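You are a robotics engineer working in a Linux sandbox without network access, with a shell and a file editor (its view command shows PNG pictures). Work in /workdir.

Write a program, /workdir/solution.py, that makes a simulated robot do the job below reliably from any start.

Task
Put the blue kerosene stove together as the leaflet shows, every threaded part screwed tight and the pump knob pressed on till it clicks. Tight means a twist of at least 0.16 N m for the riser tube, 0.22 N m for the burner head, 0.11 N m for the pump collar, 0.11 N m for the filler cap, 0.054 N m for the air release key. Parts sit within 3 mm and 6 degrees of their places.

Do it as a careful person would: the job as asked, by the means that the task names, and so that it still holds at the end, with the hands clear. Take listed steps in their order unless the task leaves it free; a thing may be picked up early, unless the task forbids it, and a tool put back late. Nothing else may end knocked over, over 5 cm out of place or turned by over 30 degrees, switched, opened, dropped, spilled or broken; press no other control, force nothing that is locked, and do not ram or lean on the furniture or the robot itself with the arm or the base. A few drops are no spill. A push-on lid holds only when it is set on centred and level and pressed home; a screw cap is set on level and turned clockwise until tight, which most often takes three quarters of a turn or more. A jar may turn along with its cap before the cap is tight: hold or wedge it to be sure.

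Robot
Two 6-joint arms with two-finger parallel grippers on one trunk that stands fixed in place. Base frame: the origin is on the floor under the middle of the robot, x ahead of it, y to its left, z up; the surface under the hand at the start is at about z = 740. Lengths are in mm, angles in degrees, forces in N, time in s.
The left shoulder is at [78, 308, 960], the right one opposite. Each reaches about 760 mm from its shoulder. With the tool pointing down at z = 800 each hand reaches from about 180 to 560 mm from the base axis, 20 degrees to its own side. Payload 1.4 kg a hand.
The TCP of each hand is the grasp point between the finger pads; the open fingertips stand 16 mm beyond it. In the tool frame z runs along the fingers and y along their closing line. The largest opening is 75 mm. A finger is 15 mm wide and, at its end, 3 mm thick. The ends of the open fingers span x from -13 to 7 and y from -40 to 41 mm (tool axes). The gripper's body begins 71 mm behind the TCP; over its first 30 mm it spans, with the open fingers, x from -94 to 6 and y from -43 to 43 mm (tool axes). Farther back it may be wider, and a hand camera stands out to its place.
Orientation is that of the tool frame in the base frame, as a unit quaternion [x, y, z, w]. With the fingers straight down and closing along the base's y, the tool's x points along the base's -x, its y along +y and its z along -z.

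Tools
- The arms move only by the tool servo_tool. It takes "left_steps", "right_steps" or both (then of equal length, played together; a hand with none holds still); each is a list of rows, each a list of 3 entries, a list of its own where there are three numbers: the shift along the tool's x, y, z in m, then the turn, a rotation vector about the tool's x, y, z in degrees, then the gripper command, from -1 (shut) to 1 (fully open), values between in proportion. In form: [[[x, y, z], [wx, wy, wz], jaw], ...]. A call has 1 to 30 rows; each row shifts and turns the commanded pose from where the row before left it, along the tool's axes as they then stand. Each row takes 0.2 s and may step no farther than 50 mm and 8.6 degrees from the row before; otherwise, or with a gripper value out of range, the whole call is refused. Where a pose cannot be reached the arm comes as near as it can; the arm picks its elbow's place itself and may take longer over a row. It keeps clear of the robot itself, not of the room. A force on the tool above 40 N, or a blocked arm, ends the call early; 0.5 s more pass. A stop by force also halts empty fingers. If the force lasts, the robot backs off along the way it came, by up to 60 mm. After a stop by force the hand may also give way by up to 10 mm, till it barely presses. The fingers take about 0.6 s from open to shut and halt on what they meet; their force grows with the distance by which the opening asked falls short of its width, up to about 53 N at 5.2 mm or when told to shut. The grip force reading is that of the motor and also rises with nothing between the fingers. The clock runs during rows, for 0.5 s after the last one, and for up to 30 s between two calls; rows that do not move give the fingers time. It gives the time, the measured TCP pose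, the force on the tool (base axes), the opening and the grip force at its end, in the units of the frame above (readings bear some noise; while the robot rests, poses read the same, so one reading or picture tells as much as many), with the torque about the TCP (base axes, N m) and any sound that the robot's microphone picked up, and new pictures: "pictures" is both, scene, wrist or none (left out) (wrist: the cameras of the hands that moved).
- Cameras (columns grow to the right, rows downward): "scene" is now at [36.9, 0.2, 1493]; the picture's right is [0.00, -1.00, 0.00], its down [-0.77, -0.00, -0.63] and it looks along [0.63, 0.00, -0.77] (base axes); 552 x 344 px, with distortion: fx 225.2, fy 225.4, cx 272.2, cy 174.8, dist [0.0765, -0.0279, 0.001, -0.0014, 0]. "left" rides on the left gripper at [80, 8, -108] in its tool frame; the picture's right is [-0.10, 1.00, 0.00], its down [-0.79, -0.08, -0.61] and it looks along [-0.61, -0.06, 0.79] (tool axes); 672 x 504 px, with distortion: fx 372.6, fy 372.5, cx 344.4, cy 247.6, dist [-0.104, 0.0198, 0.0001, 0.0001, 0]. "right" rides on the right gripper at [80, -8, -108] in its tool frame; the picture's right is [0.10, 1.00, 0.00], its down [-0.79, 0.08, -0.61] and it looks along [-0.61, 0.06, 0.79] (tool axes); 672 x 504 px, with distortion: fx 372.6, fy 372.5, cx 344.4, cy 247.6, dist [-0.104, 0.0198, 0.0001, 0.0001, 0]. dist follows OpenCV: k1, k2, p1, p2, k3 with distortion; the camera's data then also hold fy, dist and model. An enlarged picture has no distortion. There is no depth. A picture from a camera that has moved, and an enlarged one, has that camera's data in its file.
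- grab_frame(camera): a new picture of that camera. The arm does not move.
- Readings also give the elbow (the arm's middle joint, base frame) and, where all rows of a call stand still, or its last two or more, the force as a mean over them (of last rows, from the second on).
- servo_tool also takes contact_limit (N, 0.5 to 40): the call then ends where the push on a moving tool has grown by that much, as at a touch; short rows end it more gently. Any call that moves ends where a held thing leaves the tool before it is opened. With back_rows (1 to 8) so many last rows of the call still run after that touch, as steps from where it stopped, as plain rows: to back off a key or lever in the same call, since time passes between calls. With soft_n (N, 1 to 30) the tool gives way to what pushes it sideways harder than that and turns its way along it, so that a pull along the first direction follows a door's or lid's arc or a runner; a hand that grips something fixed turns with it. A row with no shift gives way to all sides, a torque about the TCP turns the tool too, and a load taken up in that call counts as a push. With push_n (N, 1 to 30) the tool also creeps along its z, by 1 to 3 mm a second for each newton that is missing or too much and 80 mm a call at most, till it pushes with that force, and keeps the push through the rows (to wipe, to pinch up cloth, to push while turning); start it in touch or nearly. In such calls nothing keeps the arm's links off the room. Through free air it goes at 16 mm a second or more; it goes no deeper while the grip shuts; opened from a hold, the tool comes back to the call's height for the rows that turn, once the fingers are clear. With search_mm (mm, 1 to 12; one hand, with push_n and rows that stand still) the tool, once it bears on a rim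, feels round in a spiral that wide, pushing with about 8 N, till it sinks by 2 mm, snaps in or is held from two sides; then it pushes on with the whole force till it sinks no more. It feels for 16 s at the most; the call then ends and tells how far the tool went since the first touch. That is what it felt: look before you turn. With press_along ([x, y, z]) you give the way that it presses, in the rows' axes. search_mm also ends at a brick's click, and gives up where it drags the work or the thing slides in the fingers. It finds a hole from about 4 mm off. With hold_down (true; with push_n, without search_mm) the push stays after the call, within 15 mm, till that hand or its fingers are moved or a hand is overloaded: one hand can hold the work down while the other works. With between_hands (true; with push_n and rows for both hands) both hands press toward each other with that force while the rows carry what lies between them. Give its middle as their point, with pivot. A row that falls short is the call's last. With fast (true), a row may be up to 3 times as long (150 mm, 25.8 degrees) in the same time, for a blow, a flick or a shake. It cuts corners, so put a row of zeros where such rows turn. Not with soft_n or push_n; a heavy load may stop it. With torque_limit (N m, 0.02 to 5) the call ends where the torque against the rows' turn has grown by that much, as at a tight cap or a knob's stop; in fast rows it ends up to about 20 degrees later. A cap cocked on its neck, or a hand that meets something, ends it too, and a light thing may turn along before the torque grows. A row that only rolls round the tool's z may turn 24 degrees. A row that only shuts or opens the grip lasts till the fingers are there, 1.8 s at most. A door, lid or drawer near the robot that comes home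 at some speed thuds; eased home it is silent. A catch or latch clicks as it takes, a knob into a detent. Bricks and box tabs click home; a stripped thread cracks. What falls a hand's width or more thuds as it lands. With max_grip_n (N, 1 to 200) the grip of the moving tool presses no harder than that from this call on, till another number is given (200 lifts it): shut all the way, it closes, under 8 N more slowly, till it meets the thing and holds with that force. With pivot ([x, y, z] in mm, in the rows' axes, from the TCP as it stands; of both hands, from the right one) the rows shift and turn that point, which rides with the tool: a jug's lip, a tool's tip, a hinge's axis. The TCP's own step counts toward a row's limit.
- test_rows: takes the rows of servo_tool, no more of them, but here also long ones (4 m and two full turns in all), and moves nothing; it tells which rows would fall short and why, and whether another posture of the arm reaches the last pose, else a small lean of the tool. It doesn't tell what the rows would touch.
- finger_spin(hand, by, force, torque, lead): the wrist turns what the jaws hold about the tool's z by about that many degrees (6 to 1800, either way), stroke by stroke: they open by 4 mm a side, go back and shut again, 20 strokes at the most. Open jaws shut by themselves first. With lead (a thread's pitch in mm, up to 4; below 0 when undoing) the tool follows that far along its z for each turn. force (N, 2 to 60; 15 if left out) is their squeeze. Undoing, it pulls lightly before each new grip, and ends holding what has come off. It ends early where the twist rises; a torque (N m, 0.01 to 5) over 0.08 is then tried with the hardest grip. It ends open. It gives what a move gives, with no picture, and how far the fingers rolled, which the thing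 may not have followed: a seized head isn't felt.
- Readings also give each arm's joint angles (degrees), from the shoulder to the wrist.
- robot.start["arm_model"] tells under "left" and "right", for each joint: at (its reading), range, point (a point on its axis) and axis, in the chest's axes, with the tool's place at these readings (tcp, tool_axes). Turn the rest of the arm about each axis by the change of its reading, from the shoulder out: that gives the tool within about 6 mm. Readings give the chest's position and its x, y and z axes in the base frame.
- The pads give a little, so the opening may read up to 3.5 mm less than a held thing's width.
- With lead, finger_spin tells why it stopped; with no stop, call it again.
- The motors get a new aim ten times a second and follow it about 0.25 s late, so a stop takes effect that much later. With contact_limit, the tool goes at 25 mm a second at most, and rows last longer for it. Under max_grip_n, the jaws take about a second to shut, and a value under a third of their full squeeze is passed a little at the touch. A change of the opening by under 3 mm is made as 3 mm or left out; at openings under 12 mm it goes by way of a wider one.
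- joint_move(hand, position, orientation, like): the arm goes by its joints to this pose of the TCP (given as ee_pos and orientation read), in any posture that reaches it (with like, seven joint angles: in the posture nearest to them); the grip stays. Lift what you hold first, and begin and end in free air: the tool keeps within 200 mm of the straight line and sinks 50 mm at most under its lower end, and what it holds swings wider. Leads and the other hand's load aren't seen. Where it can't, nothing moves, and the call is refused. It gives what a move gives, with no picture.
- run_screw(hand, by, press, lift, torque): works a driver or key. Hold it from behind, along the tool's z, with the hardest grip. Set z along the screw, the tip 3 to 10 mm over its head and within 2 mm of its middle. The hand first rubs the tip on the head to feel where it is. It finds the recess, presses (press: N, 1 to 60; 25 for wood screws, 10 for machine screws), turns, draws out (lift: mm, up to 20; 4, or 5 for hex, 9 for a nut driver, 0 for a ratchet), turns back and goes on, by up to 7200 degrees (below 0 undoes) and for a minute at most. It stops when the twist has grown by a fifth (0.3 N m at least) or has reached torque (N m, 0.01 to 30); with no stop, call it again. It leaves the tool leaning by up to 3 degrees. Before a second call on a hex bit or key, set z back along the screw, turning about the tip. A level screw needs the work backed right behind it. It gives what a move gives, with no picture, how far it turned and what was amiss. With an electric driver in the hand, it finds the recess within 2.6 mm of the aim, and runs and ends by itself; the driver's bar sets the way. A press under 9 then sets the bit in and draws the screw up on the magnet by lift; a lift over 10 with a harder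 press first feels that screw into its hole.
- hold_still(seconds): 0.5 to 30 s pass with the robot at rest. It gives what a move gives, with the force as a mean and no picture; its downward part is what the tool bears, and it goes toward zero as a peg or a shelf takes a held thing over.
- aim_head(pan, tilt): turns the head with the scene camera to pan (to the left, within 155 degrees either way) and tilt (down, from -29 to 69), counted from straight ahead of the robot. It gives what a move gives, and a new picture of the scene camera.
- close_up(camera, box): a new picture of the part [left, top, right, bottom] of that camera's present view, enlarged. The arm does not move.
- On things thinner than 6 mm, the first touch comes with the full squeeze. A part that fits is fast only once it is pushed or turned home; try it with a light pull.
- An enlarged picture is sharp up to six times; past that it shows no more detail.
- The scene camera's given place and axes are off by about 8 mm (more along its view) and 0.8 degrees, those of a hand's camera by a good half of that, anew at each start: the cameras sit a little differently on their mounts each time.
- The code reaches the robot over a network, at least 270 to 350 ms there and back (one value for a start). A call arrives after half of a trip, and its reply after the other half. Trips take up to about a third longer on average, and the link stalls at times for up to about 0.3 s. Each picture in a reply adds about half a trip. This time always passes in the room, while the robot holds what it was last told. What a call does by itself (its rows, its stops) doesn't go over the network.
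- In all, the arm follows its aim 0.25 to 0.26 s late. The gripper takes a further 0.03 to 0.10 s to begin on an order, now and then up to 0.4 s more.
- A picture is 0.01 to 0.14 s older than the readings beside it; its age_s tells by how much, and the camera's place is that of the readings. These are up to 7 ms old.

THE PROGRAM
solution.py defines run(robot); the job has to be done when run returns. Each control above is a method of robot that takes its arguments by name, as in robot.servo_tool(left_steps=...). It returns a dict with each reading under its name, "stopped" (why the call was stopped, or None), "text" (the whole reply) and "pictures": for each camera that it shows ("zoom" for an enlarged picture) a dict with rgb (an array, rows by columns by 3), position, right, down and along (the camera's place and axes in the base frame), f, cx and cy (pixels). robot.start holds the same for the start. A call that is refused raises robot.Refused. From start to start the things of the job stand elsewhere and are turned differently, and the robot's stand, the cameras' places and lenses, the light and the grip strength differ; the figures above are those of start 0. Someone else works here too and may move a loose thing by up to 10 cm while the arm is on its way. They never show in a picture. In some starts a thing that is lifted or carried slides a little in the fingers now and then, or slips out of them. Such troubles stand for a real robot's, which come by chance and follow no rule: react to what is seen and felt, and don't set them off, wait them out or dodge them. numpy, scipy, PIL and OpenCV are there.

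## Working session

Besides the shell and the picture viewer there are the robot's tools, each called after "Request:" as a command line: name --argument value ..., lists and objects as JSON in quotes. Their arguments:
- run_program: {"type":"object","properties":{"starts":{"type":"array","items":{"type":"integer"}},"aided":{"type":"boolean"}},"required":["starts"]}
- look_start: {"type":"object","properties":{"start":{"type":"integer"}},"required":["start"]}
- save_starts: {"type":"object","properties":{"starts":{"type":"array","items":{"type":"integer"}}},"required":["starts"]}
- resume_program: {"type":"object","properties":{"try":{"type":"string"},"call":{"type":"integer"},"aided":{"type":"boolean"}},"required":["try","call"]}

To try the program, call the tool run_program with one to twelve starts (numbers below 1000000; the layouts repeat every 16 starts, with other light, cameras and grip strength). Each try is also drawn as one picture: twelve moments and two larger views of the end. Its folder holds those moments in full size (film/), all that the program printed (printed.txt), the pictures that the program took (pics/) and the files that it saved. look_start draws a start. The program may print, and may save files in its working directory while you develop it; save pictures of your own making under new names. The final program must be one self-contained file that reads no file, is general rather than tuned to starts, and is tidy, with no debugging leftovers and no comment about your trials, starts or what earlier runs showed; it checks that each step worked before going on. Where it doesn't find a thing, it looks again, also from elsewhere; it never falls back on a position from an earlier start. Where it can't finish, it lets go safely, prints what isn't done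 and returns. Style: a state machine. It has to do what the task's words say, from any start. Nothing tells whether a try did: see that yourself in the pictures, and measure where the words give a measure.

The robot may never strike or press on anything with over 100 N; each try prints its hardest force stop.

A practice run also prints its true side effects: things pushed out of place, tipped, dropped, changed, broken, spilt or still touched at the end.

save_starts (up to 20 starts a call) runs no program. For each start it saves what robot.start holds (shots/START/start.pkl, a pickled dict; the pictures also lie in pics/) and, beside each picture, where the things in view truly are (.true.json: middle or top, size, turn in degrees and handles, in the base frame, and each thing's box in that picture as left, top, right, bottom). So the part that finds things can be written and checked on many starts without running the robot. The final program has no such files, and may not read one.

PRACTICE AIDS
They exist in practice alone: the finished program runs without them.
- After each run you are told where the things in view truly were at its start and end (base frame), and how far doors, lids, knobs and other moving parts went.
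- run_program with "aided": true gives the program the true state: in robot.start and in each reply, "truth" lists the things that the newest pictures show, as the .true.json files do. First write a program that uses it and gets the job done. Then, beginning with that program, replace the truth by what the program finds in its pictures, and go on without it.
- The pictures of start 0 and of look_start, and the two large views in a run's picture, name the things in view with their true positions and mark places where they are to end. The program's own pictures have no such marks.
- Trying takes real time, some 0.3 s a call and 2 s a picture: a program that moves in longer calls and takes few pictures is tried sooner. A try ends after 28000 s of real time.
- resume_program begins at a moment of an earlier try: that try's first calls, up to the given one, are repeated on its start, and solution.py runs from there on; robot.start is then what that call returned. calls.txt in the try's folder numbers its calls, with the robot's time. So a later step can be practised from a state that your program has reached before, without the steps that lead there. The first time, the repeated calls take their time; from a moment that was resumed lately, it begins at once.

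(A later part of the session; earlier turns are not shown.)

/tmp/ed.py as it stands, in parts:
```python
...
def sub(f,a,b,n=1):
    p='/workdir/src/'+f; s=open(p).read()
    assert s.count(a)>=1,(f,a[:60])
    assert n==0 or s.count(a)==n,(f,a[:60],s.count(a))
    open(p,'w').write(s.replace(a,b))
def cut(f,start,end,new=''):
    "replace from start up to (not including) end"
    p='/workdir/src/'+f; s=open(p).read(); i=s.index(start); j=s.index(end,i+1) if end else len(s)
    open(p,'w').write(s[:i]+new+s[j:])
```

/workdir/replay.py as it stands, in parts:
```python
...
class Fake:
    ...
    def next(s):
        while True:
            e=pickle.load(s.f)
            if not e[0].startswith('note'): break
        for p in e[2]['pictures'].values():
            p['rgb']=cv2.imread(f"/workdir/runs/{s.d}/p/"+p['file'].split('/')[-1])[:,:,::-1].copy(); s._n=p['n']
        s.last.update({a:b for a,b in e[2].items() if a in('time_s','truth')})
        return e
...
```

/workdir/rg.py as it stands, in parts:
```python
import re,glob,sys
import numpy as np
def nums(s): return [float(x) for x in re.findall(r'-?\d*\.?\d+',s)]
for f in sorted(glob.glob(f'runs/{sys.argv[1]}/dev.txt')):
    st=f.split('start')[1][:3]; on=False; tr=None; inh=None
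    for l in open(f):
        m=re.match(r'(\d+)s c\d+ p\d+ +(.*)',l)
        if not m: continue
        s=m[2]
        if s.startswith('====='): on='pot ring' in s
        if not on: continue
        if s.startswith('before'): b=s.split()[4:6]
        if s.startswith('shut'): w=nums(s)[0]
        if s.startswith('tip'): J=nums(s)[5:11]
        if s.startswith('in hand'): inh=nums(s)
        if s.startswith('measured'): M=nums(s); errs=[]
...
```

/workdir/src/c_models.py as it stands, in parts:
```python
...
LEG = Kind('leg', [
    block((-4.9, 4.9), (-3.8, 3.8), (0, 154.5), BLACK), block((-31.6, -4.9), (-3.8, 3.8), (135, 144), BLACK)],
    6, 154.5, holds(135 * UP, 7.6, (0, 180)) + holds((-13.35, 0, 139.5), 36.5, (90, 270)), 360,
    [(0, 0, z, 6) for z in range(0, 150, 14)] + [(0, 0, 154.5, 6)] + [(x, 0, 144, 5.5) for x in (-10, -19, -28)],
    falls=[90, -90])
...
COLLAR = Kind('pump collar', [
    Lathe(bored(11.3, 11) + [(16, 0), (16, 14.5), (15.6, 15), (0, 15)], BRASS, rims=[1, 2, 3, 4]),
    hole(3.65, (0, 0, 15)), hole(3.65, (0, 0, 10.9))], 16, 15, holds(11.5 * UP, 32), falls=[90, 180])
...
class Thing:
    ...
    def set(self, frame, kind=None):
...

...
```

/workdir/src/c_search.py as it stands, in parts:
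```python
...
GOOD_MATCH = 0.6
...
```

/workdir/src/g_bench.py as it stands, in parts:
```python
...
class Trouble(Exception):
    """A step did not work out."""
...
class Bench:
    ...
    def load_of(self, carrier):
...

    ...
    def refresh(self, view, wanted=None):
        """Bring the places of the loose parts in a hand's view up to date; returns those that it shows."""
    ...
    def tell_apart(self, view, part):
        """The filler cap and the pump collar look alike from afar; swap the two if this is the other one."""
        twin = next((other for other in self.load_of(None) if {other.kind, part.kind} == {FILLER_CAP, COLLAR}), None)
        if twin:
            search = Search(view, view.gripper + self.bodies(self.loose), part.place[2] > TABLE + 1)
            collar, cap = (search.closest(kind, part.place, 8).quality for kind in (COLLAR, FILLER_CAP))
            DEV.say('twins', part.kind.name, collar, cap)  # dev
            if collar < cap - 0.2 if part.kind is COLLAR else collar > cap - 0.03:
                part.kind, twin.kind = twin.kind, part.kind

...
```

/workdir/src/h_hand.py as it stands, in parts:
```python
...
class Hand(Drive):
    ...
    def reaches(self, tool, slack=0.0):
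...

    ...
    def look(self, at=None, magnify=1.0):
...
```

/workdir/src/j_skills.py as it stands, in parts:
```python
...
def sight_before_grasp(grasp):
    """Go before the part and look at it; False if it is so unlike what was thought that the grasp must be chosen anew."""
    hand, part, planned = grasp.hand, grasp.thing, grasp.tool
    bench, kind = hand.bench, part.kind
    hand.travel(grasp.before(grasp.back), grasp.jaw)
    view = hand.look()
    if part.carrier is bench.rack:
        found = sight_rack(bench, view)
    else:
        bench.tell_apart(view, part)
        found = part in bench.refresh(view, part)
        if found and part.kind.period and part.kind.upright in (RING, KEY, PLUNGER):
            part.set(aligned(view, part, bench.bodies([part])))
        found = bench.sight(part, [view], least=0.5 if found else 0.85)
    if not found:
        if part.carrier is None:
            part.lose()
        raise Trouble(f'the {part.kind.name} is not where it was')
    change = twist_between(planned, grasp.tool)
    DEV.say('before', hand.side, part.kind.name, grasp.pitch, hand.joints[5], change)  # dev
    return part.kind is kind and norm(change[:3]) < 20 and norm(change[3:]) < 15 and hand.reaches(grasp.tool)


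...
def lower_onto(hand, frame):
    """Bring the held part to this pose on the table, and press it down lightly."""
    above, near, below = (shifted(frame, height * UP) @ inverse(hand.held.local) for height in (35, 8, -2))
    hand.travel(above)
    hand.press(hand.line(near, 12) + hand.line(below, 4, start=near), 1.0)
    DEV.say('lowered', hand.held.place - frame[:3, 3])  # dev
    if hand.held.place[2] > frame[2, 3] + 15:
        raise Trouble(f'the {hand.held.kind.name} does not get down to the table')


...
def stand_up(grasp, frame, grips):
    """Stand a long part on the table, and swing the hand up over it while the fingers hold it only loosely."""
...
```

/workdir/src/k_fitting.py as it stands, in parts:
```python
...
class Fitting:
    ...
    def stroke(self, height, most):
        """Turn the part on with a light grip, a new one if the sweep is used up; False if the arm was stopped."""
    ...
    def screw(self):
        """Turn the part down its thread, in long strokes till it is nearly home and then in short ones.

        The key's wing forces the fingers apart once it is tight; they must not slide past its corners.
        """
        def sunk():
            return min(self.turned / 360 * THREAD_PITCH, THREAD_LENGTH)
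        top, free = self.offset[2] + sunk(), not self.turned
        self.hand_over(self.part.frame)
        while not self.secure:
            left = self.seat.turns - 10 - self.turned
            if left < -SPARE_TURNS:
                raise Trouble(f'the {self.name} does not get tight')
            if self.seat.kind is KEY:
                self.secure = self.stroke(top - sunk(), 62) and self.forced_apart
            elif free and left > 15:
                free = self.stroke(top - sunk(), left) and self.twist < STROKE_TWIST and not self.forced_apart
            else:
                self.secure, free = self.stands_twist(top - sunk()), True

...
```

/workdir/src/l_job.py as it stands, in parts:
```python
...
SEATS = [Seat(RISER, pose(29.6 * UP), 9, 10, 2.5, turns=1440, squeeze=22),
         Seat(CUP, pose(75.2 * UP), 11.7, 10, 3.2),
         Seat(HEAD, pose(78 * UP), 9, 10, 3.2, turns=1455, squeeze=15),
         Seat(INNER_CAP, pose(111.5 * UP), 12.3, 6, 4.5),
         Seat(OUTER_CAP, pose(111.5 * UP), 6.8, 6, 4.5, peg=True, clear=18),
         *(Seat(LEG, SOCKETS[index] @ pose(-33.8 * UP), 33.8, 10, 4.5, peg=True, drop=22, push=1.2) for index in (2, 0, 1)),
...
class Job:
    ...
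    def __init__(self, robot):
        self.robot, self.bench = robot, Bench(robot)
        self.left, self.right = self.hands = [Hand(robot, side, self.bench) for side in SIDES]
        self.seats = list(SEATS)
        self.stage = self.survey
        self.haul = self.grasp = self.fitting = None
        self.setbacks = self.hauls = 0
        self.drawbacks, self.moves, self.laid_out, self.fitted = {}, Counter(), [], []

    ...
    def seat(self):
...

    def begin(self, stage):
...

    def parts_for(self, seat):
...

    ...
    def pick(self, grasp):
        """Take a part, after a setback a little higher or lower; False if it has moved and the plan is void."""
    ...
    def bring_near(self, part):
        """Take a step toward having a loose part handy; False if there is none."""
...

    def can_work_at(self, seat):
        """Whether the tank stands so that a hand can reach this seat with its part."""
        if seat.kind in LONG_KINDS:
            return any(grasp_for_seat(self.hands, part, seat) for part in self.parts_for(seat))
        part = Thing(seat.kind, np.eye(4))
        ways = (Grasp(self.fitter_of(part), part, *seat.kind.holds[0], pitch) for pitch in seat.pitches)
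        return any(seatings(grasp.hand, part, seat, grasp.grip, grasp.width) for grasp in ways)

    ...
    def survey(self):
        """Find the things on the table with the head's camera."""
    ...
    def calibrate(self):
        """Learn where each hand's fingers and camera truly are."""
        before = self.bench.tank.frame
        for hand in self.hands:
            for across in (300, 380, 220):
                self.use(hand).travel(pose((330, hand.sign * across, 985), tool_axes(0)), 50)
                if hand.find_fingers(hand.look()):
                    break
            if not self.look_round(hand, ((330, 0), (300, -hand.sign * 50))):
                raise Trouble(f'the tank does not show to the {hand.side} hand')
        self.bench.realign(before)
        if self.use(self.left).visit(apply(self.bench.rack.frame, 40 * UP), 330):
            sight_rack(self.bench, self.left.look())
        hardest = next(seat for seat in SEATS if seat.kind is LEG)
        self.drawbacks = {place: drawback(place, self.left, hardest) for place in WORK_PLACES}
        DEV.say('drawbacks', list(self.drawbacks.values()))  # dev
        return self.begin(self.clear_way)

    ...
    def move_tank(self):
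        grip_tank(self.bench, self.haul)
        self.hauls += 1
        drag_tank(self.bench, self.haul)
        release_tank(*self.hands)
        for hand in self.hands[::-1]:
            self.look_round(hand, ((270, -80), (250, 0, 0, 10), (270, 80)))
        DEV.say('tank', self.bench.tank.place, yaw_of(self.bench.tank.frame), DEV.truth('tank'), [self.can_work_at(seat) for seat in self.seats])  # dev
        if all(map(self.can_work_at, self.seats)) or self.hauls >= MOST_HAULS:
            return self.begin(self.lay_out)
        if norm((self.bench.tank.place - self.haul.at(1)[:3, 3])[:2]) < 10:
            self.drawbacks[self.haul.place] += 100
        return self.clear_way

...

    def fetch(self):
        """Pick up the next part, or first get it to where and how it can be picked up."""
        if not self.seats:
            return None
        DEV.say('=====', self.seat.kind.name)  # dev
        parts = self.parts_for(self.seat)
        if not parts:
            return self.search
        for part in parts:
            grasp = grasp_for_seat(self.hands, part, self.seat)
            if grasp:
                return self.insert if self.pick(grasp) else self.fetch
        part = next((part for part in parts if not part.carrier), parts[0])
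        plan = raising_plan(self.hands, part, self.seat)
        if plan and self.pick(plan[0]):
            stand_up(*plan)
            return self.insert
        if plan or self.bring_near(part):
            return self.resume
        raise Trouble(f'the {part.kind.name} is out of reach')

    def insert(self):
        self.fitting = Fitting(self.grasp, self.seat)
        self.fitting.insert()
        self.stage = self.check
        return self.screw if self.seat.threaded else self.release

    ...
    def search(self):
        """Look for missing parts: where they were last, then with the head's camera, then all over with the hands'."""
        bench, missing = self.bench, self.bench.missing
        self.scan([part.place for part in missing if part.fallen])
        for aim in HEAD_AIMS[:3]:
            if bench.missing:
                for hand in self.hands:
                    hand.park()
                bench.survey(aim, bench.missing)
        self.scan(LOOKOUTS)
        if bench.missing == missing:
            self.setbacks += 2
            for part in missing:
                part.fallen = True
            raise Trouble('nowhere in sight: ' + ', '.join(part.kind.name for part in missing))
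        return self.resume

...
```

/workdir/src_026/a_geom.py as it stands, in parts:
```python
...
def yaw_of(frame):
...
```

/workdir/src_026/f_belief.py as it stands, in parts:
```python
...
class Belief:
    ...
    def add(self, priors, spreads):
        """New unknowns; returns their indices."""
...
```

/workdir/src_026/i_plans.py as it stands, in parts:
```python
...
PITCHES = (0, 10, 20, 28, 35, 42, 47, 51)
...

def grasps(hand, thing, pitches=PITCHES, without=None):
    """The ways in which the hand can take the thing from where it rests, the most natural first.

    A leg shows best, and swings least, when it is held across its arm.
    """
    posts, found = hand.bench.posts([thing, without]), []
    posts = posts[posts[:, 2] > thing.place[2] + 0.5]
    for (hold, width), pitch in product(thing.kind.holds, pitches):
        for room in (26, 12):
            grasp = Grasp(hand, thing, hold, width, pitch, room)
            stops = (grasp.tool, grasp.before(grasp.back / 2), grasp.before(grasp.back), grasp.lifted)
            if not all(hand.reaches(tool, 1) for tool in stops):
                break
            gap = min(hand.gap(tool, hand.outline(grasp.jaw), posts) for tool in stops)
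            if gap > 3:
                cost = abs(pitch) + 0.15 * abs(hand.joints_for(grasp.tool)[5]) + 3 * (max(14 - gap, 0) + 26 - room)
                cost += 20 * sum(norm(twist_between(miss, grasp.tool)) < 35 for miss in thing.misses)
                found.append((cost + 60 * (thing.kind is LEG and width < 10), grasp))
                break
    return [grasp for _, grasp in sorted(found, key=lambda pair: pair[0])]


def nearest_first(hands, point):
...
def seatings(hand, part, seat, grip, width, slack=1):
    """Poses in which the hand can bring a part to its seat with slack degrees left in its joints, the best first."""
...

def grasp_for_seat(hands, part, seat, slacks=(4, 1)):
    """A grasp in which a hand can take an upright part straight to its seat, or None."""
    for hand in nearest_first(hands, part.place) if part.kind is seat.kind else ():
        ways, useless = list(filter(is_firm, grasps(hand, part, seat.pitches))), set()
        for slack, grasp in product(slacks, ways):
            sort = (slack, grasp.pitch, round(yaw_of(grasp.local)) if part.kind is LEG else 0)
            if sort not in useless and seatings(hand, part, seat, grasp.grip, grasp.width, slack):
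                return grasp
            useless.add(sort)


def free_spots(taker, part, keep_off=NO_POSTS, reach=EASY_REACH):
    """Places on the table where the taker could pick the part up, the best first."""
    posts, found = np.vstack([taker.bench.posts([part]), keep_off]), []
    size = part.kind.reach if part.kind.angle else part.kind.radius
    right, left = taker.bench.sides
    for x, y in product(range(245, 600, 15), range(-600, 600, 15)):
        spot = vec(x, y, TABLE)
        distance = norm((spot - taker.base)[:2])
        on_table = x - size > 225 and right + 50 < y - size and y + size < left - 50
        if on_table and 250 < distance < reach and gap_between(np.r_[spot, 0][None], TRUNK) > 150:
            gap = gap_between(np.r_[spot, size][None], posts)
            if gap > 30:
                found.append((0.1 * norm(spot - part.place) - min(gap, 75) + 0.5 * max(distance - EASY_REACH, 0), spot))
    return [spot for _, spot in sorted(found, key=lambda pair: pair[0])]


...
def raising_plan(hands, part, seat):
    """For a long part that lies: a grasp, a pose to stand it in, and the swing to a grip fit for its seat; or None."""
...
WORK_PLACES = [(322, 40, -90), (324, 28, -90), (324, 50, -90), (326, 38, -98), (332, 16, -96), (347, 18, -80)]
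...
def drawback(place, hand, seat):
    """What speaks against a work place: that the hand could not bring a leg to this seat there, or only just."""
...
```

```bash
cd /workdir && cat mock.py
```

```text
"kinematic stand-in for the robot with drawn pictures, to catch slips of the pen before a real run"
import sys,os,pickle,json,glob,runpy,time; sys.path[:0]=['/workdir','/workdir/src']
from l_job import *
class Refused(Exception): pass
COL=np.array([(40,45,55),(110,84,60),(45,75,125),(125,98,42),(130,128,120),(150,150,150),(40,38,36),(170,50,42),(50,50,48),(12,12,12),(70,50,40)],np.float32)
SLIPS=eval(os.environ.get('SLIPS','[]'))
class Mock:
    Refused=Refused
    def __init__(s,n):
        s.start=pickle.load(open(f'/workdir/shots/{n%16}/start.pkl','rb')); s.t=0; s.pics=0; tr={}
        for f in glob.glob(f'/workdir/shots/{n%16}/pics/*.true.json'): tr.update({t['name']:t for t in json.load(open(f))['things']})
        t=tr['stove tank']; s.tank=Thing(TANK,standing([*(vec(*t['centre'])-68.3*toward(t['yaw']))[:2],t['yaw']]))
        t=tr['stove leg rack']; rk=flat_pose(vec(*t['centre'][:2],740)-12.4*toward(t['yaw']+90),t['yaw'])
        s.things=[s.tank,Thing(RACK,rk),Thing(PLUNGER,rk@RACK_PLUNGER)]+[Thing(LEG,rk@l) for l in RACK_LEGS]
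        for k in LOOSE_KINDS:
            t=tr.get(k.name,dict(centre=(450,-420),yaw=0)); s.things.append(Thing(k,flat_pose((*t['centre'][:2],740),t['yaw'])))
        s.r={k:v for k,v in s.start.items() if k!='pictures'}; s.T={h:read_pose(s.start,h) for h in SIDES}
        s.mount={h:inverse(s.T[h])@View(s.start['pictures'][h]).told for h in SIDES}; s.held={h:None for h in SIDES}; s.head=(0,50.7); s.spin=0; s.dropped=None; s.was={h:75 for h in SIDES}
    def step(s,h,jaw):
        T=s.T[h]; w=37.5*(jaw+1)
        if s.held[h] and s.held[h][0] is not s.tank:
            t=s.held[h][0]; key=next((k for k in SLIPS if k[0] in t.kind.name),None)
            if key and t.place[2]>t.z0+key[1]:
                SLIPS.remove(key); s.held[h]=None; print('MOCK slip',key,file=sys.stderr)
                if key[2]=='rack': t.set(t.f0)
                else:
                    way=next(k for k in t.kind.ways if k.angle==key[2]); t.set(standing([*(t.middle[:2]+key[3]),key[4]]),way)
                s.dropped=h
        if s.held[h] and w>s.held[h][2]:
            t=s.held[h][0]; s.held[h]=None; on=False
            for seat in SEATS:
                F=s.tank.frame@seat.local
                if seat.kind is t.kind and norm(F[:3,3]-t.place)<14: t.set(flat_pose(F[:3,3],yaw_of(t.frame))); on=True
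            if t is s.tank: t.set(standing([*t.place[:2],yaw_of(t.frame)]))
            elif not on: t.lay(t.frame)
        if w>1: s.dropped=None
        if not s.held[h] and w<1 and s.dropped!=h:
            P=apply(T,(0,0,8)); c=[(norm(apply(t.frame,f[:3,3])-P)+(0 if abs((t.frame@f)[:3,1]@T[:3,1])>.95 else 50),t,wd) for t in s.things for f,wd in t.kind.holds]
            c+=[(norm(apply(s.tank.frame,p)-P),s.tank,w_) for p,w_ in ((SOCKETS[1][:3,3]-12*UP,17.5),(BARREL-7*UP,23))]
            d,t,wd=min(c,key=lambda x:x[0])
            if d<(30 if t is s.tank else 9) and s.was[h]>1:
                if t is not s.tank: t.f0=t.frame; t.set(t.frame@t.kind.rest,t.kind.upright); t.z0=t.place[2]
                s.held[h]=(t,inverse(T)@t.frame,wd)
            else:
                tip=apply(T,(0,0,15))
                for t in s.things[2:]:
                    if tip[2]<t.place[2]+t.kind.height and norm((tip-t.place)[:2])<t.kind.radius+3: t.set(shifted(t.frame,unit((t.place-tip)*(1,1,0))*(t.kind.radius+3-norm((tip-t.place)[:2]))))
        s.was[h]=w
        if s.held[h]:
            t,g,w=s.held[h]
            if s.grip<5: s.held[h]=(t,inverse(T)@t.frame,w)
            elif t is not s.tank or h=='left': t.set(T@g)
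            w-=1.5
        s.r[h+'_grip_width']=w
    def servo_tool(s,fast=False,**k):
        n=0; s.r.pop('heard',None); s.grip=k.get('max_grip_n',getattr(s,'grip',200)); s.cam=getattr(s,'cam',False)
        for h,sg in SIDES.items():
            if len(k.get(h+'_steps',[]))>30: raise Refused('long')
            for sh,w,j in k.get(h+'_steps',[]):
                m=3 if fast else 1
                if norm(sh)>.05*m or norm(w)>8.6*m or abs(j)>1: raise Refused(str((sh,w,j)))
                s.C=getattr(s,'C',dict(s.T)); s.C[h]=s.C[h]@pose(np.array(sh)*1000,turn(w)); n=len(k[h+'_steps'])
                B=vec(59.9,300*sg-.1,960.1); q=joints_for(B,s.T[h],True); o=joints_for(B,s.C[h],True)-vec(0,0,-.5,.3,0,0)
                if s.held[h] and s.held[h][0] is s.tank: q=o
                else: q=np.clip(q,o-USUAL_FRICTION,o+USUAL_FRICTION)
                t=s.held[h] and s.held[h][0]
                if t and t is not s.tank and j==-1:
                    seat=min((x for x in SEATS if x.kind is t.kind),key=lambda x:norm((s.tank.frame@x.local)[:3,3]-t.place)); F=s.tank.frame@seat.local
                    if norm((F[:3,3]-t.place)[:2])<15:
                        foot=apply(tool_at(B,q),s.held[h][1][:3,3]); floor=F[2,3]+(seat.turns/360 if seat.threaded else 0)
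                        if t.kind is KNOB and foot[2]<floor-20: s.r['heard']='click'
                        if foot[2]<floor: q=joints_for(B,shifted(tool_at(B,q),(floor-foot[2])*UP),True)
                        d=(F[:3,3]-foot)*(1,1,0)
                        if foot[2]<F[2,3]+(37 if t.kind is COLLAR else seat.entry)-1 and norm(d)>2.5: q=joints_for(B,shifted(tool_at(B,q),d-2.5*unit(d)),True)
                        t.spin=getattr(t,'spin',0)+max(q[5]-joints_for(B,s.T[h],True)[5],0)
                        if t.spin>(700 if t.kind is RISER else seat.turns) and seat.threaded: q[5]=min(q[5],max(joints_for(B,s.T[h],True)[5],o[5]-(3.5 if s.grip<100 else 6))); s.cam=t.kind is KEY
                s.T[h]=tool_at(B,q); s.step(h,j)
                if s.cam and j==-1: s.r[h+'_grip_width']=9
                if j>-1: s.cam=False
            q=joints_for(vec(59.9,300*sg-.1,960.1),s.T[h],True)*[-sg,1,1,1,sg,-sg]+[0,0,0,0,90,0]
            s.r[h+'_joint angles']=list(np.insert(q,2,0)); s.r[h+'_ee_pos']=list(s.T[h][:3,3]); s.r[h+'_orientation']=list(Rotation.from_matrix(s.T[h][:3,:3]).as_quat())
        s.t+=.85+.2*n; assert s.t<4500; s.r['time_s']=round(s.t,1); s.r["left_wrist_force"]=s.r["right_wrist_force"]=[0,0,0]; s.r["stopped"]=None; s.r['text']=''; return dict(s.r)
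    def finger_spin(s,**k): return s.servo_tool()
    def test_rows(s,**k): return {"text":"","pictures":{}}
    def joint_move(s,hand,position,orientation,like=None):
        s.C=getattr(s,'C',dict(s.T)); s.C[hand]=s.T[hand]=pose(position,Rotation.from_quat(orientation).as_matrix()); return s.servo_tool()
    def picture(s,camera,box=None):
        s.t+=.5; s.pics+=1; p=dict(s.start['pictures'][camera])
        F=s.T[camera]@s.mount[camera] if camera in SIDES else pose(p['position'],turn([0,0,s.head[0]])@turn([0,s.head[1],0])@np.array([[0,0,1],[-1,0,0],[0,-1,0]]))
        p.update(position=F[:3,3],right=F[:3,0],down=F[:3,1],along=F[:3,2]); H,W=p['rgb'].shape[:2]
        if box:
            m=W/(box[2]-box[0]); p.update(f=p['f']*m,fy=p['f']*m,cx=(p['cx']-box[0])*m,cy=(p['cy']-box[1])*m,dist=[0]*5)
        v=View(p); rays=v.rays(np.stack(np.meshgrid(np.arange(W),np.arange(H)),-1))
        d,m=cast([(t.kind.shapes,t.frame) for t in s.things]+([(gripper_shapes(s.r[camera+'_grip_width']),s.T[camera])] if camera in SIDES else []),v.eye,rays,TABLE)
        P=(rays*np.minimum(d,3000)[:,None]).reshape(H,W,3); n=unit(np.cross(np.gradient(P,axis=0),np.gradient(P,axis=1)))
        p['rgb']=np.clip(COL[m].reshape(H,W,3)*(0.8+0.3*n@unit(vec(-.3,.4,1)))[...,None],0,255).astype(np.uint8); return p
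    def aim_head(s,pan,tilt): s.head=pan,tilt; return dict(s.r,pictures={'scene':s.picture('scene')})
    def grab_frame(s,camera): return {'pictures':{camera:s.picture(camera)}}
    def close_up(s,camera,box): return {'pictures':{'zoom':s.picture(camera,box)}}
for n in map(int,sys.argv[1:]):
    d=f'/workdir/runs/mock_start{n}'; os.system(f'rm -rf {d}'); os.makedirs(d); os.chdir(d); m=Mock(n); t=time.process_time()
    runpy.run_path('/workdir/solution.py')['run'](m); sys.stdout=sys.__stdout__; print(n,'sim',round(m.t),'pics',m.pics,'cpu',round(time.process_time()-t),'MB',__import__('resource').getrusage(0).ru_maxrss//1000)
```

```bash
cd /workdir && python3 - <<'E'
from ed import *
sub('j_skills.py',"frame[2, 3] + 15:","frame[2, 3] + 45:")
sub('g_bench.py',"            if collar < cap - 0.2 if part.kind is COLLAR else collar > cap - 0.03:\n",
"            if max(collar, cap) > GOOD_MATCH and (collar < cap - 0.2 if part.kind is COLLAR else collar > cap - 0.03):\n")
sub('l_job.py',"""            view = hand.look()
            if part not in self.bench.refresh(view, part):""","""            view = hand.look()
            self.bench.tell_apart(view, part)
            if part not in self.bench.refresh(view, part):""")
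E
for s in 537 536 533; do echo "== $s"; grep -n -B14 -A6 SETBACK runs/028_start$s/dev.txt | grep -v "leg is out\|STATE\|=====" | cut -c1-210 | head -70; done
```

```text
== 537
2-4s c8 p9 adopt ((r head 0 .93 888) (ng cup 0 .89 835) (r tube 0 .93 883) (er cap 0 .94 1080) (collar 0 .93 980) (se key 0 .89 917) (er cap 0 .99 937) (er cap 0 .95 978) (p knob 0 .80 1035) (t ring 0 .93 999))
4-16s c10 p10 left fingers [-1.00 -7.2 -1.2] .95
5-20s c12 p11 sight tank 101.7 [1.3 -11.2 3.6 -.64 -1.0 -.37] .98 394
6-23s c14 p12 sight tank 17.1 [4.9 -2.3 2.6 -.29 -.12 -.46] .99 394
7-30s c17 p13 right fingers [.21 -3.0 -3.5] .96
8-34s c19 p14 sight tank 91.8 [.26 -1.6 .76 2.3 1.5 -2.8] .99 356
9-37s c21 p15 sight tank 17.5 [-4.8 2.1 -.66 .13 .69 .43] .98 352
10-45s c24 p16 sight rack 9.0 [9.0 11.7 -2.3 .72 .82 -1.9] .96 339
11-45s c24 p16 drawbacks (0 8 16 24 32 40)
13-45s c24 p16 haul (322 40 -90) 36 (priming cup)
14-55s c27 p17 adopt ((ng cup 0 .44 None) (r tube 0 .95 7))
15-55s c27 p17 sight priming cup 6.0 [-2.6 .65 -.25 .00 -.02 -.03] .08 92
16:55s c27 p17 SETBACK Trouble('the priming cup is not where it was')
20-60s c31 p18 adopt ((ng cup 0 .91 100))
--
148-372s c159 p39  VERDICT priming cup False truly False
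149-372s c159 p39 try 1
150-376s c161 p39   wrist [-.15 .22] 8.0
151-378s c162 p39   wrist [.05 .35] 7.9
152-380s c163 p39   wrist [.27 .21] 8.0
153-382s c164 p39   wrist [.28 .10] 8.0
154-385s c166 p39   land .94 .28
155-386s c167 p39   land 1.3 .87
156-388s c168 p39   land .10 .91
157-388s c168 p39  landed [-4.1 -3.8 5.2] 9.0 47.8 (T [6.1 -5.8] 84.0 102.0 104.0 4)
158-390s c169 p39  upright [-4.3 -3.3 5.2] .54 47.8 (T [6.1 -5.8] 85.0 104.0 104.0 5)
159-390s c169 p39  VERDICT priming cup True truly False
160-392s c170 p39  lower 0 1.5 [-.92 -.66 5.6] .18 47.8 (T [5.1 -5.8] 85.0 104.0 104.0 5)
161-395s c171 p39  wobbled [-.26 -1.2 5.5] .22 47.8 (T [6.1 -3.8] 85.0 104.0 103.0 5)
162:397s c172 p39 SETBACK Trouble('the priming cup does not slide down')
164-406s c175 p39 lowered [1.4 .14 -.99]
165-409s c177 p39 put priming cup 0 [306.3 -389.9 740.0] (T [436.4 -30.9] .00 13.0 27.0 0)
168-413s c180 p40 adopt ((ng cup 0 .97 5) (collar 0 .90 7))
== 536
467-1068s c490 p93  twist 0.90 at 1083 [-.08 -1.6 -2.1] .46 31.7 (T [164.8 -31.7] 106.0 130.0 171.0 0)
470-1073s c495 p95 sight tank 5 [2.9 -.20 -.12 -.21 -.94 -.24] .80 705
471-1073s c495 p95 SITS filler cap 2 [.29 -.06 1.1 -1.1 -.63 4.0] .88 177 (T [164.8 -31.7] 106.0 130.0 171.0 0)
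475-1078s c497 p96 adopt ((collar 0 .91 2) (se key 0 .92 4))
476-1078s c497 p96 align air release key -3.6
477-1078s c497 p96 sight air release key 6.0 [.01 .02 .13 -.03 .06 -1.1] 1.0 39
478-1078s c497 p96 before right air release key 0 -107.0 [-4.3 -1.2 .00 .00 .00 1.3]
479-1085s c501 p96 place_at ([.14 -2.8 -4.6] [-.54 -2.1 5.0] [.20 -.94 2.5])
480-1087s c502 p96 shut 13.1 [.45 -.85 2.7] (T [350.7 247.1] .00 22.0 10.0 1)
481:1087s c502 p96 SETBACK Trouble('the fingers have missed the air release key')
485-1097s c508 p97 adopt ((se key 0 .95 5))
486-1097s c509 p98 recognise air release key 0 ((0 102 .97 .63 32) (63 -69 .80 .26 -21)) (T [350.7 247.1] .00 22.0 10.0 0)
== 533
348-881s c373 p76   shove 2.0 2.0 -.41 .25 (T [-.59 4.4] 118.0 150.0 31.0 4)
349-883s c374 p76   shove 3.1 5.8 .23 -.23 (T [1.3 1.3] 118.0 149.0 31.0 3)
350-885s c375 p76   shove 4.4 8.2 -1.6 -3.4 (T [2.2 -.69] 115.0 145.0 31.0 3)
351-887s c376 p76  settled [-3.7 -.48 -.13] 4.0 38.9 (T [1.2 -.66] 112.0 142.0 31.0 3)
352-889s c377 p76  upright [-4.6 1.1 -.82] .58 38.9 (T [.24 -.63] 112.0 141.0 31.0 2)
353-889s c377 p76  VERDICT outer burner cap True truly True
354-890s c378 p76  lower 0 1.5 [.09 -.22 -.20] .49 38.9 (T [.24 -.63] 112.0 142.0 31.0 2)
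357-896s c383 p78 sight tank 5 [-1.5 .17 .77 -.38 .23 .05] .96 667
358-896s c383 p78 SITS outer burner cap 2 [.45 -.52 .47 .97 1.1 .03] 1.0 158 (T [.24 -.63] 112.0 140.0 31.0 0)
403-926s c402 p78 SKIP leg
406-931s c404 p79 twins filler cap .60 .98
407-931s c404 p79 adopt ((er cap 0 .98 4))
408-931s c404 p79 sight filler cap 6.0 [-.19 -.64 .89 -.00 .03 -.04] 1.0 62
--
492-1128s c489 p86   land .05 .60
493-1128s c489 p86  landed [-2.7 -2.0 4.5] 7.2 4.1 (T [169.1 -35.5] 128.0 153.0 120.0 7)
494-1130s c490 p86   shove 1.0 .50 .09 .03 (T [169.1 -35.5] 128.0 153.0 120.0 7)
495-1132s c491 p86   shove 2.0 1.0 .10 .08 (T [169.2 -34.5] 128.0 153.0 120.0 7)
496-1134s c492 p86   shove 3.1 6.1 .11 .14 (T [166.3 -31.4] 128.0 153.0 120.0 8)
497-1137s c493 p86  settled [1.3 .92 3.0] 7.9 4.1 (T [166.3 -31.4] 127.0 152.0 120.0 8)
498-1139s c494 p86  upright [.40 .77 .67] .52 4.1 (T [164.3 -30.4] 127.0 149.0 120.0 0)
499-1139s c494 p86  VERDICT air release key True truly True
501-1141s c495 p86  stroke 62 h 0.7 tw 0.18 lag [0. 0. 0.] [.21 -1.3 1.6] .85 4.6 (T [164.3 -31.4] 127.0 149.0 60.0 0)
502-1143s c496 p86  stroke 75 h 0.5 tw 0.20 lag [0. 0. 0.] [.47 -2.1 1.4] .91 4.3 (T [164.3 -31.4] 127.0 149.0 47.0 0)
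503-1152s c498 p86  stroke 137 h 0.5 tw 0.18 lag [0. 0. 0.] [-3.0 -3.2 .91] 1.1 4.3 (T [164.3 -31.4] 127.0 149.0 -15.0 0)
504-1154s c499 p86  stroke 199 h 0.3 tw 0.22 lag [ 2.1  0.  -0.2] [-2.4 -1.8 1.0] .82 4.3 (T [164.3 -30.4] 127.0 149.0 -77.0 0)
505-1156s c500 p86  stroke 255 h 0.1 tw 0.19 lag [ 2.1  0.  -0.2] [-1.9 -.49 .90] .74 4.3 (T [164.3 -31.4] 127.0 149.0 -133.0 0)
506:1162s c501 p86 SETBACK Trouble('the fingers sit askew on the air release key')
510-1168s c507 p88 sight tank 5 [-.39 -.31 -.33 .12 -.18 .01] .85 818
511-1168s c507 p88 SITS air release key 2 [.05 .27 4.4 -.55 .10 -.12] 1.0 43 (T [164.3 -31.4] 127.0 149.0 -133.0 0)
512-1172s c510 p90 sight tank 5 [-.63 .01 .29 -.26 .04 .21] .94 780
```

```bash
cd /workdir && python3 tw.py '028_*'; python3 rg.py '028_*'; python3 tr.py '028_*' | tail -30; grep -h "raised" runs/028_*/dev.txt
```

```text
burner 532 true 1458 free 0.17..0.25 last 0.34 ssssssss.30/6 .46/5 .63/4 .82/3
burner 533 true 1461 free 0.21..0.31 last 0.29 ssssssss.27/6 .41/5 .51/5 .57/4 .73/4 .96/2
burner 536 true 1453 free 0.20..0.29 last 0.33 ssssssss.20/7 .12/8 .13/7 .04/8 .10/7 .20/7 .20/7 .20/6 .29/6 .41/6 .50/5 .69/3 .83/3
burner 537 true 1456 free 0.19..0.29 last 0.24 ssssssss.07/3 .02/7 .05/7 -.02/8 -.05/8 .09/6 .24/6 .36/5 .53/4 .71/3 .82/3
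burner 538 true 1457 free 0.20..0.30 last 0.40 ssssssss.45/6 .63/4 .69/3 .94/3
burner 540 true 1461 free 0.13..0.21 last 0.22 ssssssss.13/8 .25/7 .39/5 .56/4 .78/3 .79/3 .86/3
filler 532 true 1081 free 0.11..0.22 last 0.30 ssssss.27/7 .29/6 .33/5 .38/6 .73/0 .86/0
filler 533 true 1081 free 0.23..0.29 last 0.35 ssssss.20/7 .35/6 .41/5 1.04/0
filler 536 true 1081 free 0.14..0.25 last 0.41 ssssss.54/5 .70/4 .90/0
filler 537 true 1081 free 0.12..0.18 last 0.33 ssssss.23/6 .21/6 .25/6 .55/1 .68/0 .63/0 1.08/0
filler 538 true 1080 free 0.19..0.25 last 0.35 ssssss.35/7 .39/5 .67/4 .97/0
filler 540 true 1079 free 0.11..0.22 last 0.33 ssssss.13/7 .17/6 .43/5 1.16/0
pump c 532 true 1080 free 0.09..0.15 last 0.33 ssssss.41/6 .31/6 .57/3 .41/0 .40/0 .71/0 .81/0
pump c 533 true 1081 free 0.12..0.23 last 0.26 ssssss.33/6 .37/5 .34/6 .63/3 .59/0 .35/0 .67/0 .88/0
pump c 536 true 1079 free 0.15..0.19 last 0.40 ssssss.38/6 .58/0 .47/0 .66/0 .87/0
pump c 537 true 1080 free 0.12..0.19 last 0.32 ssssss.33/7 .38/5 .51/5 .68/0 .58/0 .62/0 .92/0
pump c 538 true 1083 free 0.14..0.18 last 0.30 ssssss.34/7 .39/5 .43/6 .53/5 1.01/0
pump c 540 true 1080 free 0.12..0.23 last 0.36 ssssss.20/6 .23/6 .37/3 .20/0 .61/0 .82/0
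riser  532 true 1440 free 0.17..0.26 last 0.41 sssssssss.51/5 .60/4 .65/4 1.13/0
riser  533 true 1440 free 0.17..0.29 last 0.38 sssssssss.56/6 .59/4 .70/3 1.15/0
riser  536 true 1440 free 0.12..0.24 last 0.39 sssssssss.42/6 .47/4 .66/3 1.10/0
riser  537 true 1441 free 0.19..0.24 last 0.41 sssssssss.52/7 .50/5 1.00/1
riser  538 true 1440 free 0.19..0.25 last 0.39 sssssssss.46/7 .52/4 .97/2
riser  540 true 1439 free 0.12..0.19 last 0.37 sssssssss.51/6 .48/5 .99/1
532  872 pitch 28 J0,5  -37   48 w 22.6 inh [-3.1 -0.2  0.6  1.2 -2.7  0.9] M err 0.3 -0.7 trim err [-0.  -0.8] last (tank) -0.8 0.1 T [-0.7, -1.0] chk [-0.33, -1.3] T [-0.7, -1.0]
536  962 pitch  0 J0,5  -42   43 w 22.7 inh [-1.6 -0.3 -0.2 -0.   0.2  0.1] M err 0.3 0.5 trim err [0.6 0.6] last (tank) -0.3 0.1 T [0.31, 1.2] chk [-0.15, 0.42] T [0.29, 0.19]
537  928 pitch  0 J0,5  -56   33 w 22.3 inh [ 2.9  0.1 -1.2  0.2 -0.  -0.2] M err 0.4 0.1 trim err [0.1 1.4] last (tank) -1.4 -0.4 T [-1.7, 1.4] chk [-1.8, 0.95] T [-1.7, 1.4]
538  866 pitch 35 J0,5  -42   42 w 22.8 inh [-2.2  0.2 -0.4 -1.  -2.  -0.5] M err -0.9 -0.0 trim err [-0.4 -0.2] last (tank) -0.1 0.6 T [-0.76, 0.62] chk [-1.1, 0.16] T [-0.76, 0.62]
540  941 pitch 28 J0,5  -34   53 w 22.3 inh [-1.6  0.  -1.   0.3 -3.  -0.4] M err 0.5 -0.8 trim err [ 1.8 -0.7] last (tank) -0.2 0.0 T [2.3, -0.15] chk [0.83, -0.78] T [1.3, -1.2]
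pump c 532 1261 try0 6/0         land  12.8 sh 3           set   7.1 end   2.0 r0.6   TRUE z  3 r1.6 t0 Y 22
pump c 533 1384 try0 6/0         land  37.1 sh 0 1 9 14    set  28.2 end  15.2 r0.4   TRUE z 16 r1.0 t1 Y 26
pump c 533 1408 try0 6/0         land   9.6 sh 1 1 2 6     set   3.4 end   2.0 r0.9   TRUE z  3 r1.5 t0 Y 23
pump c 536 1362 try0 6/0         land  34.9 sh 3 9 10 15   set  15.1 end   8.1 r5.6   TRUE z 11 r2.6 t1 Y 22
pump c 536 1392 try0 6/0         land   8.1 sh 1 1 3 7     set   1.7 end   0.4 r2.0   TRUE z  3 r2.4 t0 Y 28
pump c 537 1265 try0 6/0         land  35.6 sh 2 9 10 16   set  27.5 end  14.9 r3.2   TRUE z 16 r2.0 t1 Y 27
pump c 537 1291 try0 6/0         land  10.6 sh 0 1 3 6     set   3.0 end   1.3 r1.2   TRUE z  3 r1.5 t0 Y 25
pump c 538 1224 try0 6/0         land  35.4 sh 2 6 10 16   set  24.7 end   9.6 r4.0   TRUE z 11 r5.0 t2 Y 26
pump c 538 1255 try0 6/0         land   8.3 sh 1 2 3 7     set   1.8 end  -0.1 r1.6   TRUE z  3 r0.7 t0 Y 29
pump c 540 1354 try0 6/0         land  36.4 sh 5 10 14     set  21.3 end   9.4 r6.3   TRUE z 11 r5.7 t0 Y 24
pump c 540 1380 try0 6/0         land   9.2 sh 2 6         set   3.7 end   1.7 r1.5   TRUE z  3 r0.7 t0 Y 24
pump k 532 1373 try0 10/0        land   6.1 sh 1 5 5       set   0.1 end  -1.2 r1.8   TRUE z  1 r0.8 t1 Y 23
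pump k 533 1523 try0 10/0        land   6.0 sh 1 1 2 7     set   0.0 end  -1.8 r1.7   TRUE z  1 r1.0 t0 Y 27
pump k 536 1498 try0 10/0        land   5.1 sh 1 2 7       set  -0.7 end  -2.7 r1.0   TRUE z  1 r3.8 t1 Y 23
pump k 537 1401 try0 10/0        land   6.5 sh 4 5         set   0.6 end  -1.6 r0.4   TRUE z  1 r2.5 t2 Y 23
pump k 538 1371 try0 10/0        land   5.2 sh 1 1 2 4     set  -0.3 end  -3.3 r0.4   TRUE z  1 r1.7 t2 Y 25
pump k 540 1489 try0 10/0        land   6.3 sh 1 2 6       set   0.7 end  -1.2 r2.0   TRUE z  1 r0.7 t1 Y 23
pump p 532 1173 try0 8/0         land  60.9 sh 0 1 4 4 5   set  57.4 end  53.7 r2.1   TRUE z 53 r1.2 t0 Y 28
pump p 533 1320 try0 8/0         land  62.7 sh -0 0 0 1 2  set  62.4 end  53.2 r1.0 w TRUE z 50 r1.3 t2 Y 34
pump p 536 1302 try0 8/0         land  60.4 sh 0 0 0 0 3   set  60.3 end  45.0 r1.0 w TRUE z 44 r1.7 t2 Y 33
pump p 537 1202 try0 8/0         land  61.1 sh 0 2 4 5     set  59.2 end  55.8 r2.2   TRUE z 55 r2.5 t0 Y 19
pump p 538 1162 try0 8/0         land  63.0 sh 0 0 1 1 2   set  62.7 end  49.3 r3.0 w TRUE z 47 r0.7 t1 Y 30
pump p 540 1258 try0 8/0         land  61.7 sh 0 0 0 0 1   set  61.6 end  62.1 r3.4 w TRUE z 62 r3.5 t1 - 30
pump p 540 1291 try1 8/0         land  61.7 sh -0 0 0 1 3  set  61.6 end  45.6 r2.9 w TRUE z 44 r0.7 t1 Y 33
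riser  532  263 try0 10/0        land   9.1 sh 0 1 5       set   7.2 end   5.3 r1.4   TRUE z  5 r1.2 t0 Y 23
riser  533  519 try0 10/0        land   8.4 sh 0 4 4       set   5.4 end   4.3 r1.7   TRUE z  5 r1.0 t0 Y 27
riser  536  317 try0 10/0        land   7.9 sh 1 1 4 4     set   6.1 end   4.2 r1.6   TRUE z  5 r0.8 t0 Y 24
riser  537  246 try0 10/0        land   9.1 sh 3 4         set   7.5 end   5.2 r1.8   TRUE z  5 r1.1 t0 Y 20
riser  538  250 try0 10/0        land   9.1 sh 0 1 6       set   7.1 end   5.2 r2.7   TRUE z  5 r0.5 t0 Y 26
riser  540  266 try0 10/0        land   8.7 sh 1 5 5       set   7.0 end   5.3 r1.9   TRUE z  5 r1.0 t0 Y 19
```

```bash
cd /workdir && python3 - <<'E'
from ed import *
sub('k_fitting.py',"self.secure = self.stroke(top - sunk(), 62) and self.forced_apart\n","self.secure = self.stroke(top - sunk(), 62) and self.forced_apart and left < 200\n")
sub('i_plans.py',"def grasps(hand, thing, pitches=PITCHES, without=None):","def grasps(hand, thing, pitches=PITCHES, without=None, slack=1):")
sub('i_plans.py',"            if not all(hand.reaches(tool, 1) for tool in stops):","            if not all(hand.reaches(tool, slack) for tool in stops):")
cut('i_plans.py',"def grasp_for_seat(","def free_spots(",'''def grasp_for_seat(hands, part, seat, slacks=(4, 1)):
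    """A grasp in which a hand can take an upright part straight to its seat, or None."""
    for hand, slack in product(nearest_first(hands, part.place), slacks) if part.kind is seat.kind else ():
        useless = set()
        for grasp in filter(is_firm, grasps(hand, part, seat.pitches, slack=min(slack, 1))):
            sort = (grasp.pitch, round(yaw_of(grasp.local)) if part.kind is LEG else 0)
            if sort not in useless and seatings(hand, part, seat, grasp.grip, grasp.width, slack):
                return grasp
            useless.add(sort)


''')
sub('j_skills.py',"and hand.reaches(grasp.tool)\n","and hand.reaches(grasp.tool, -2)\n")
sub('l_job.py',"""            return any(grasp_for_seat(self.hands, part, seat) for part in self.parts_for(seat))""",
"""            return any(grasp_for_seat(self.hands, part, seat, [0]) for part in self.parts_for(seat))""")
sub('l_job.py',"""        for part in parts:
            grasp = grasp_for_seat(self.hands, part, self.seat)
            if grasp:
                return self.insert if self.pick(grasp) else self.fetch
""","""        for slack, part in product((4, 1, -2) if parts[0].carrier else (4, 1), parts):
            grasp = grasp_for_seat(self.hands, part, self.seat, [slack])
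            if grasp:
                return self.insert if self.pick(grasp) else self.fetch
""")
E
grep -n "grasp_for_seat" src/*.py
```

```text
src/i_plans.py:130:def grasp_for_seat(hands, part, seat, slacks=(4, 1)):
src/i_plans.py:262:        cost += penalty * (not any(grasp_for_seat([hand], part, seat, [slack]) for part in bench.load_of(bench.rack)))
src/l_job.py:146:            return any(grasp_for_seat(self.hands, part, seat, [0]) for part in self.parts_for(seat))
src/l_job.py:220:                    if not grasp_for_seat(self.hands, part, seat) and self.bring_near(part):
src/l_job.py:236:            grasp = grasp_for_seat(self.hands, part, self.seat, [slack])
src/l_job.py:296:        self.grasp = grasp_for_seat([hand], part, seat)
```

```bash
cd /workdir && python3 - <<'E'
from ed import *
cut('l_job.py',"    def fetch(self):","    def insert(self):",'''    def fetch(self):
        """Pick up the next part, or first get it to where and how it can be picked up; at need with a stretched arm."""
        if not self.seats:
            return None
        DEV.say('=====', self.seat.kind.name)  # dev
        parts = self.parts_for(self.seat)
        if not parts:
            return self.search
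        state = self.pick_one(parts, (4, 1)) or self.make_handy(parts) or self.pick_one(parts, (-2,))
        if not state:
            raise Trouble(f'the {self.seat.kind.name} is out of reach')
        return state

''')
sub('l_job.py',"    def can_work_at(self, seat):",'''    def pick_one(self, parts, slacks):
        """Take one of the parts in a grasp fit for the next seat; returns the next state, or None if there is no such grasp."""
        for part in parts:
            grasp = grasp_for_seat(self.hands, part, self.seat, slacks)
            if grasp:
                return self.insert if self.pick(grasp) else self.fetch

    def make_handy(self, parts):
        """Stand one of the parts up or bring it near; returns the next state, or None if neither can be done."""
        part = next((part for part in parts if not part.carrier), parts[0])
        plan = raising_plan(self.hands, part, self.seat)
        if plan and self.pick(plan[0]):
            stand_up(*plan)
            return self.insert
        if plan or self.bring_near(part):
            return self.resume

    def rate_places(self):
        hardest = next(seat for seat in SEATS if seat.kind is LEG)
        self.drawbacks = {place: drawback(place, self.left, hardest) + 100 * self.tried.count(place) for place in WORK_PLACES}
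        DEV.say('drawbacks', list(self.drawbacks.values()))  # dev

    def can_work_at(self, seat):''')
cut('l_job.py',"        hardest = next(seat for seat in SEATS if seat.kind is LEG)\n        self.drawbacks = {place: drawback(place, self.left, hardest) for","        return self.begin(self.clear_way)","        self.rate_places()\n")
sub('l_job.py',"            self.drawbacks[self.haul.place] += 100\n","            self.tried.append(self.haul.place)\n        self.rate_places()\n")
sub('l_job.py',"self.drawbacks, self.moves, self.laid_out, self.fitted = {}, Counter(), [], []","self.drawbacks, self.moves = {}, Counter()\n        self.tried, self.laid_out, self.fitted = [], [], []")
sub('l_job.py',"grasp_for_seat([hand], part, seat)","grasp_for_seat([hand], part, seat, (4, 1, -2))")
sub('l_job.py','''        """Look for missing parts: where they were last, then with the head's camera, then all over with the hands'."""''',
'''        """Look for missing parts: where they were last, then with the head's camera, then all over with the hands'.

        After several setbacks all loose parts are told apart anew, as one may have been taken for another.
        """''')
sub('l_job.py',"                bench.survey(aim, bench.missing)\n","                bench.survey(aim, bench.load_of(None) if self.setbacks > 3 else bench.missing)\n")
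E
sed -n '/def calibrate/,/def lay_out/p' src/l_job.py; sed -n '/^class Thing/,/def posts/p' src/c_models.py
```

```text
    def calibrate(self):
        """Learn where each hand's fingers and camera truly are."""
        before = self.bench.tank.frame
        for hand in self.hands:
            for across in (300, 380, 220):
                self.use(hand).travel(pose((330, hand.sign * across, 985), tool_axes(0)), 50)
                if hand.find_fingers(hand.look()):
                    break
            if not self.look_round(hand, ((330, 0), (300, -hand.sign * 50))):
                raise Trouble(f'the tank does not show to the {hand.side} hand')
        self.bench.realign(before)
        if self.use(self.left).visit(apply(self.bench.rack.frame, 40 * UP), 330):
            sight_rack(self.bench, self.left.look())
        self.rate_places()
        return self.begin(self.clear_way)

    def clear_way(self):
        """Plan the tank's way to where both hands can work on it, and take away what stands there."""
        plan = haul_plan(self.bench, *self.hands, self.drawbacks)
        if not plan:
            self.look_round(self.left, ((300, 40), (300, -40)))
            raise Trouble('there is no way to bring the tank within reach')
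        self.haul, in_way = plan
        DEV.say('haul', self.haul.place, self.haul.bow, [part.kind.name for part in in_way])  # dev
        for part in sorted(in_way, key=lambda part: norm(part.place - self.right.base)):
            if any(self.relay(part, taker, self.haul.swept) for taker in (self.fitter_of(part), self.left)):
                return self.resume
        return self.move_tank

    def move_tank(self):
        grip_tank(self.bench, self.haul)
        self.hauls += 1
        drag_tank(self.bench, self.haul)
        release_tank(*self.hands)
        for hand in self.hands[::-1]:
            self.look_round(hand, ((270, -80), (250, 0, 0, 10), (270, 80)))
        DEV.say('tank', self.bench.tank.place, yaw_of(self.bench.tank.frame), DEV.truth('tank'), [self.can_work_at(seat) for seat in self.seats])  # dev
        if all(map(self.can_work_at, self.seats)) or self.hauls >= MOST_HAULS:
            return self.begin(self.lay_out)
        if norm((self.bench.tank.place - self.haul.at(1)[:3, 3])[:2]) < 10:
            self.tried.append(self.haul.place)
        self.rate_places()
        return self.clear_way

    def lay_out(self):
class Thing:
    """A part and where it is thought to be: on its own, or at local in what carries it.

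    While it counts as fallen, the way in which it rests is in doubt. Misses are tool poses that failed to take it.
    """

    def __init__(self, kind, local, carrier=None, known=True):
        self.kind, self.local, self.carrier = kind, local, carrier
        self.known, self.fallen, self.misses = known, False, []

    @property
    def frame(self):
        return self.local if self.carrier is None else self.carrier.frame @ self.local

    @property
    def place(self):
        return self.frame[:3, 3]

    @property
    def middle(self):
        return apply(self.frame, self.kind.middle)

    @property
    def posts(self):
```

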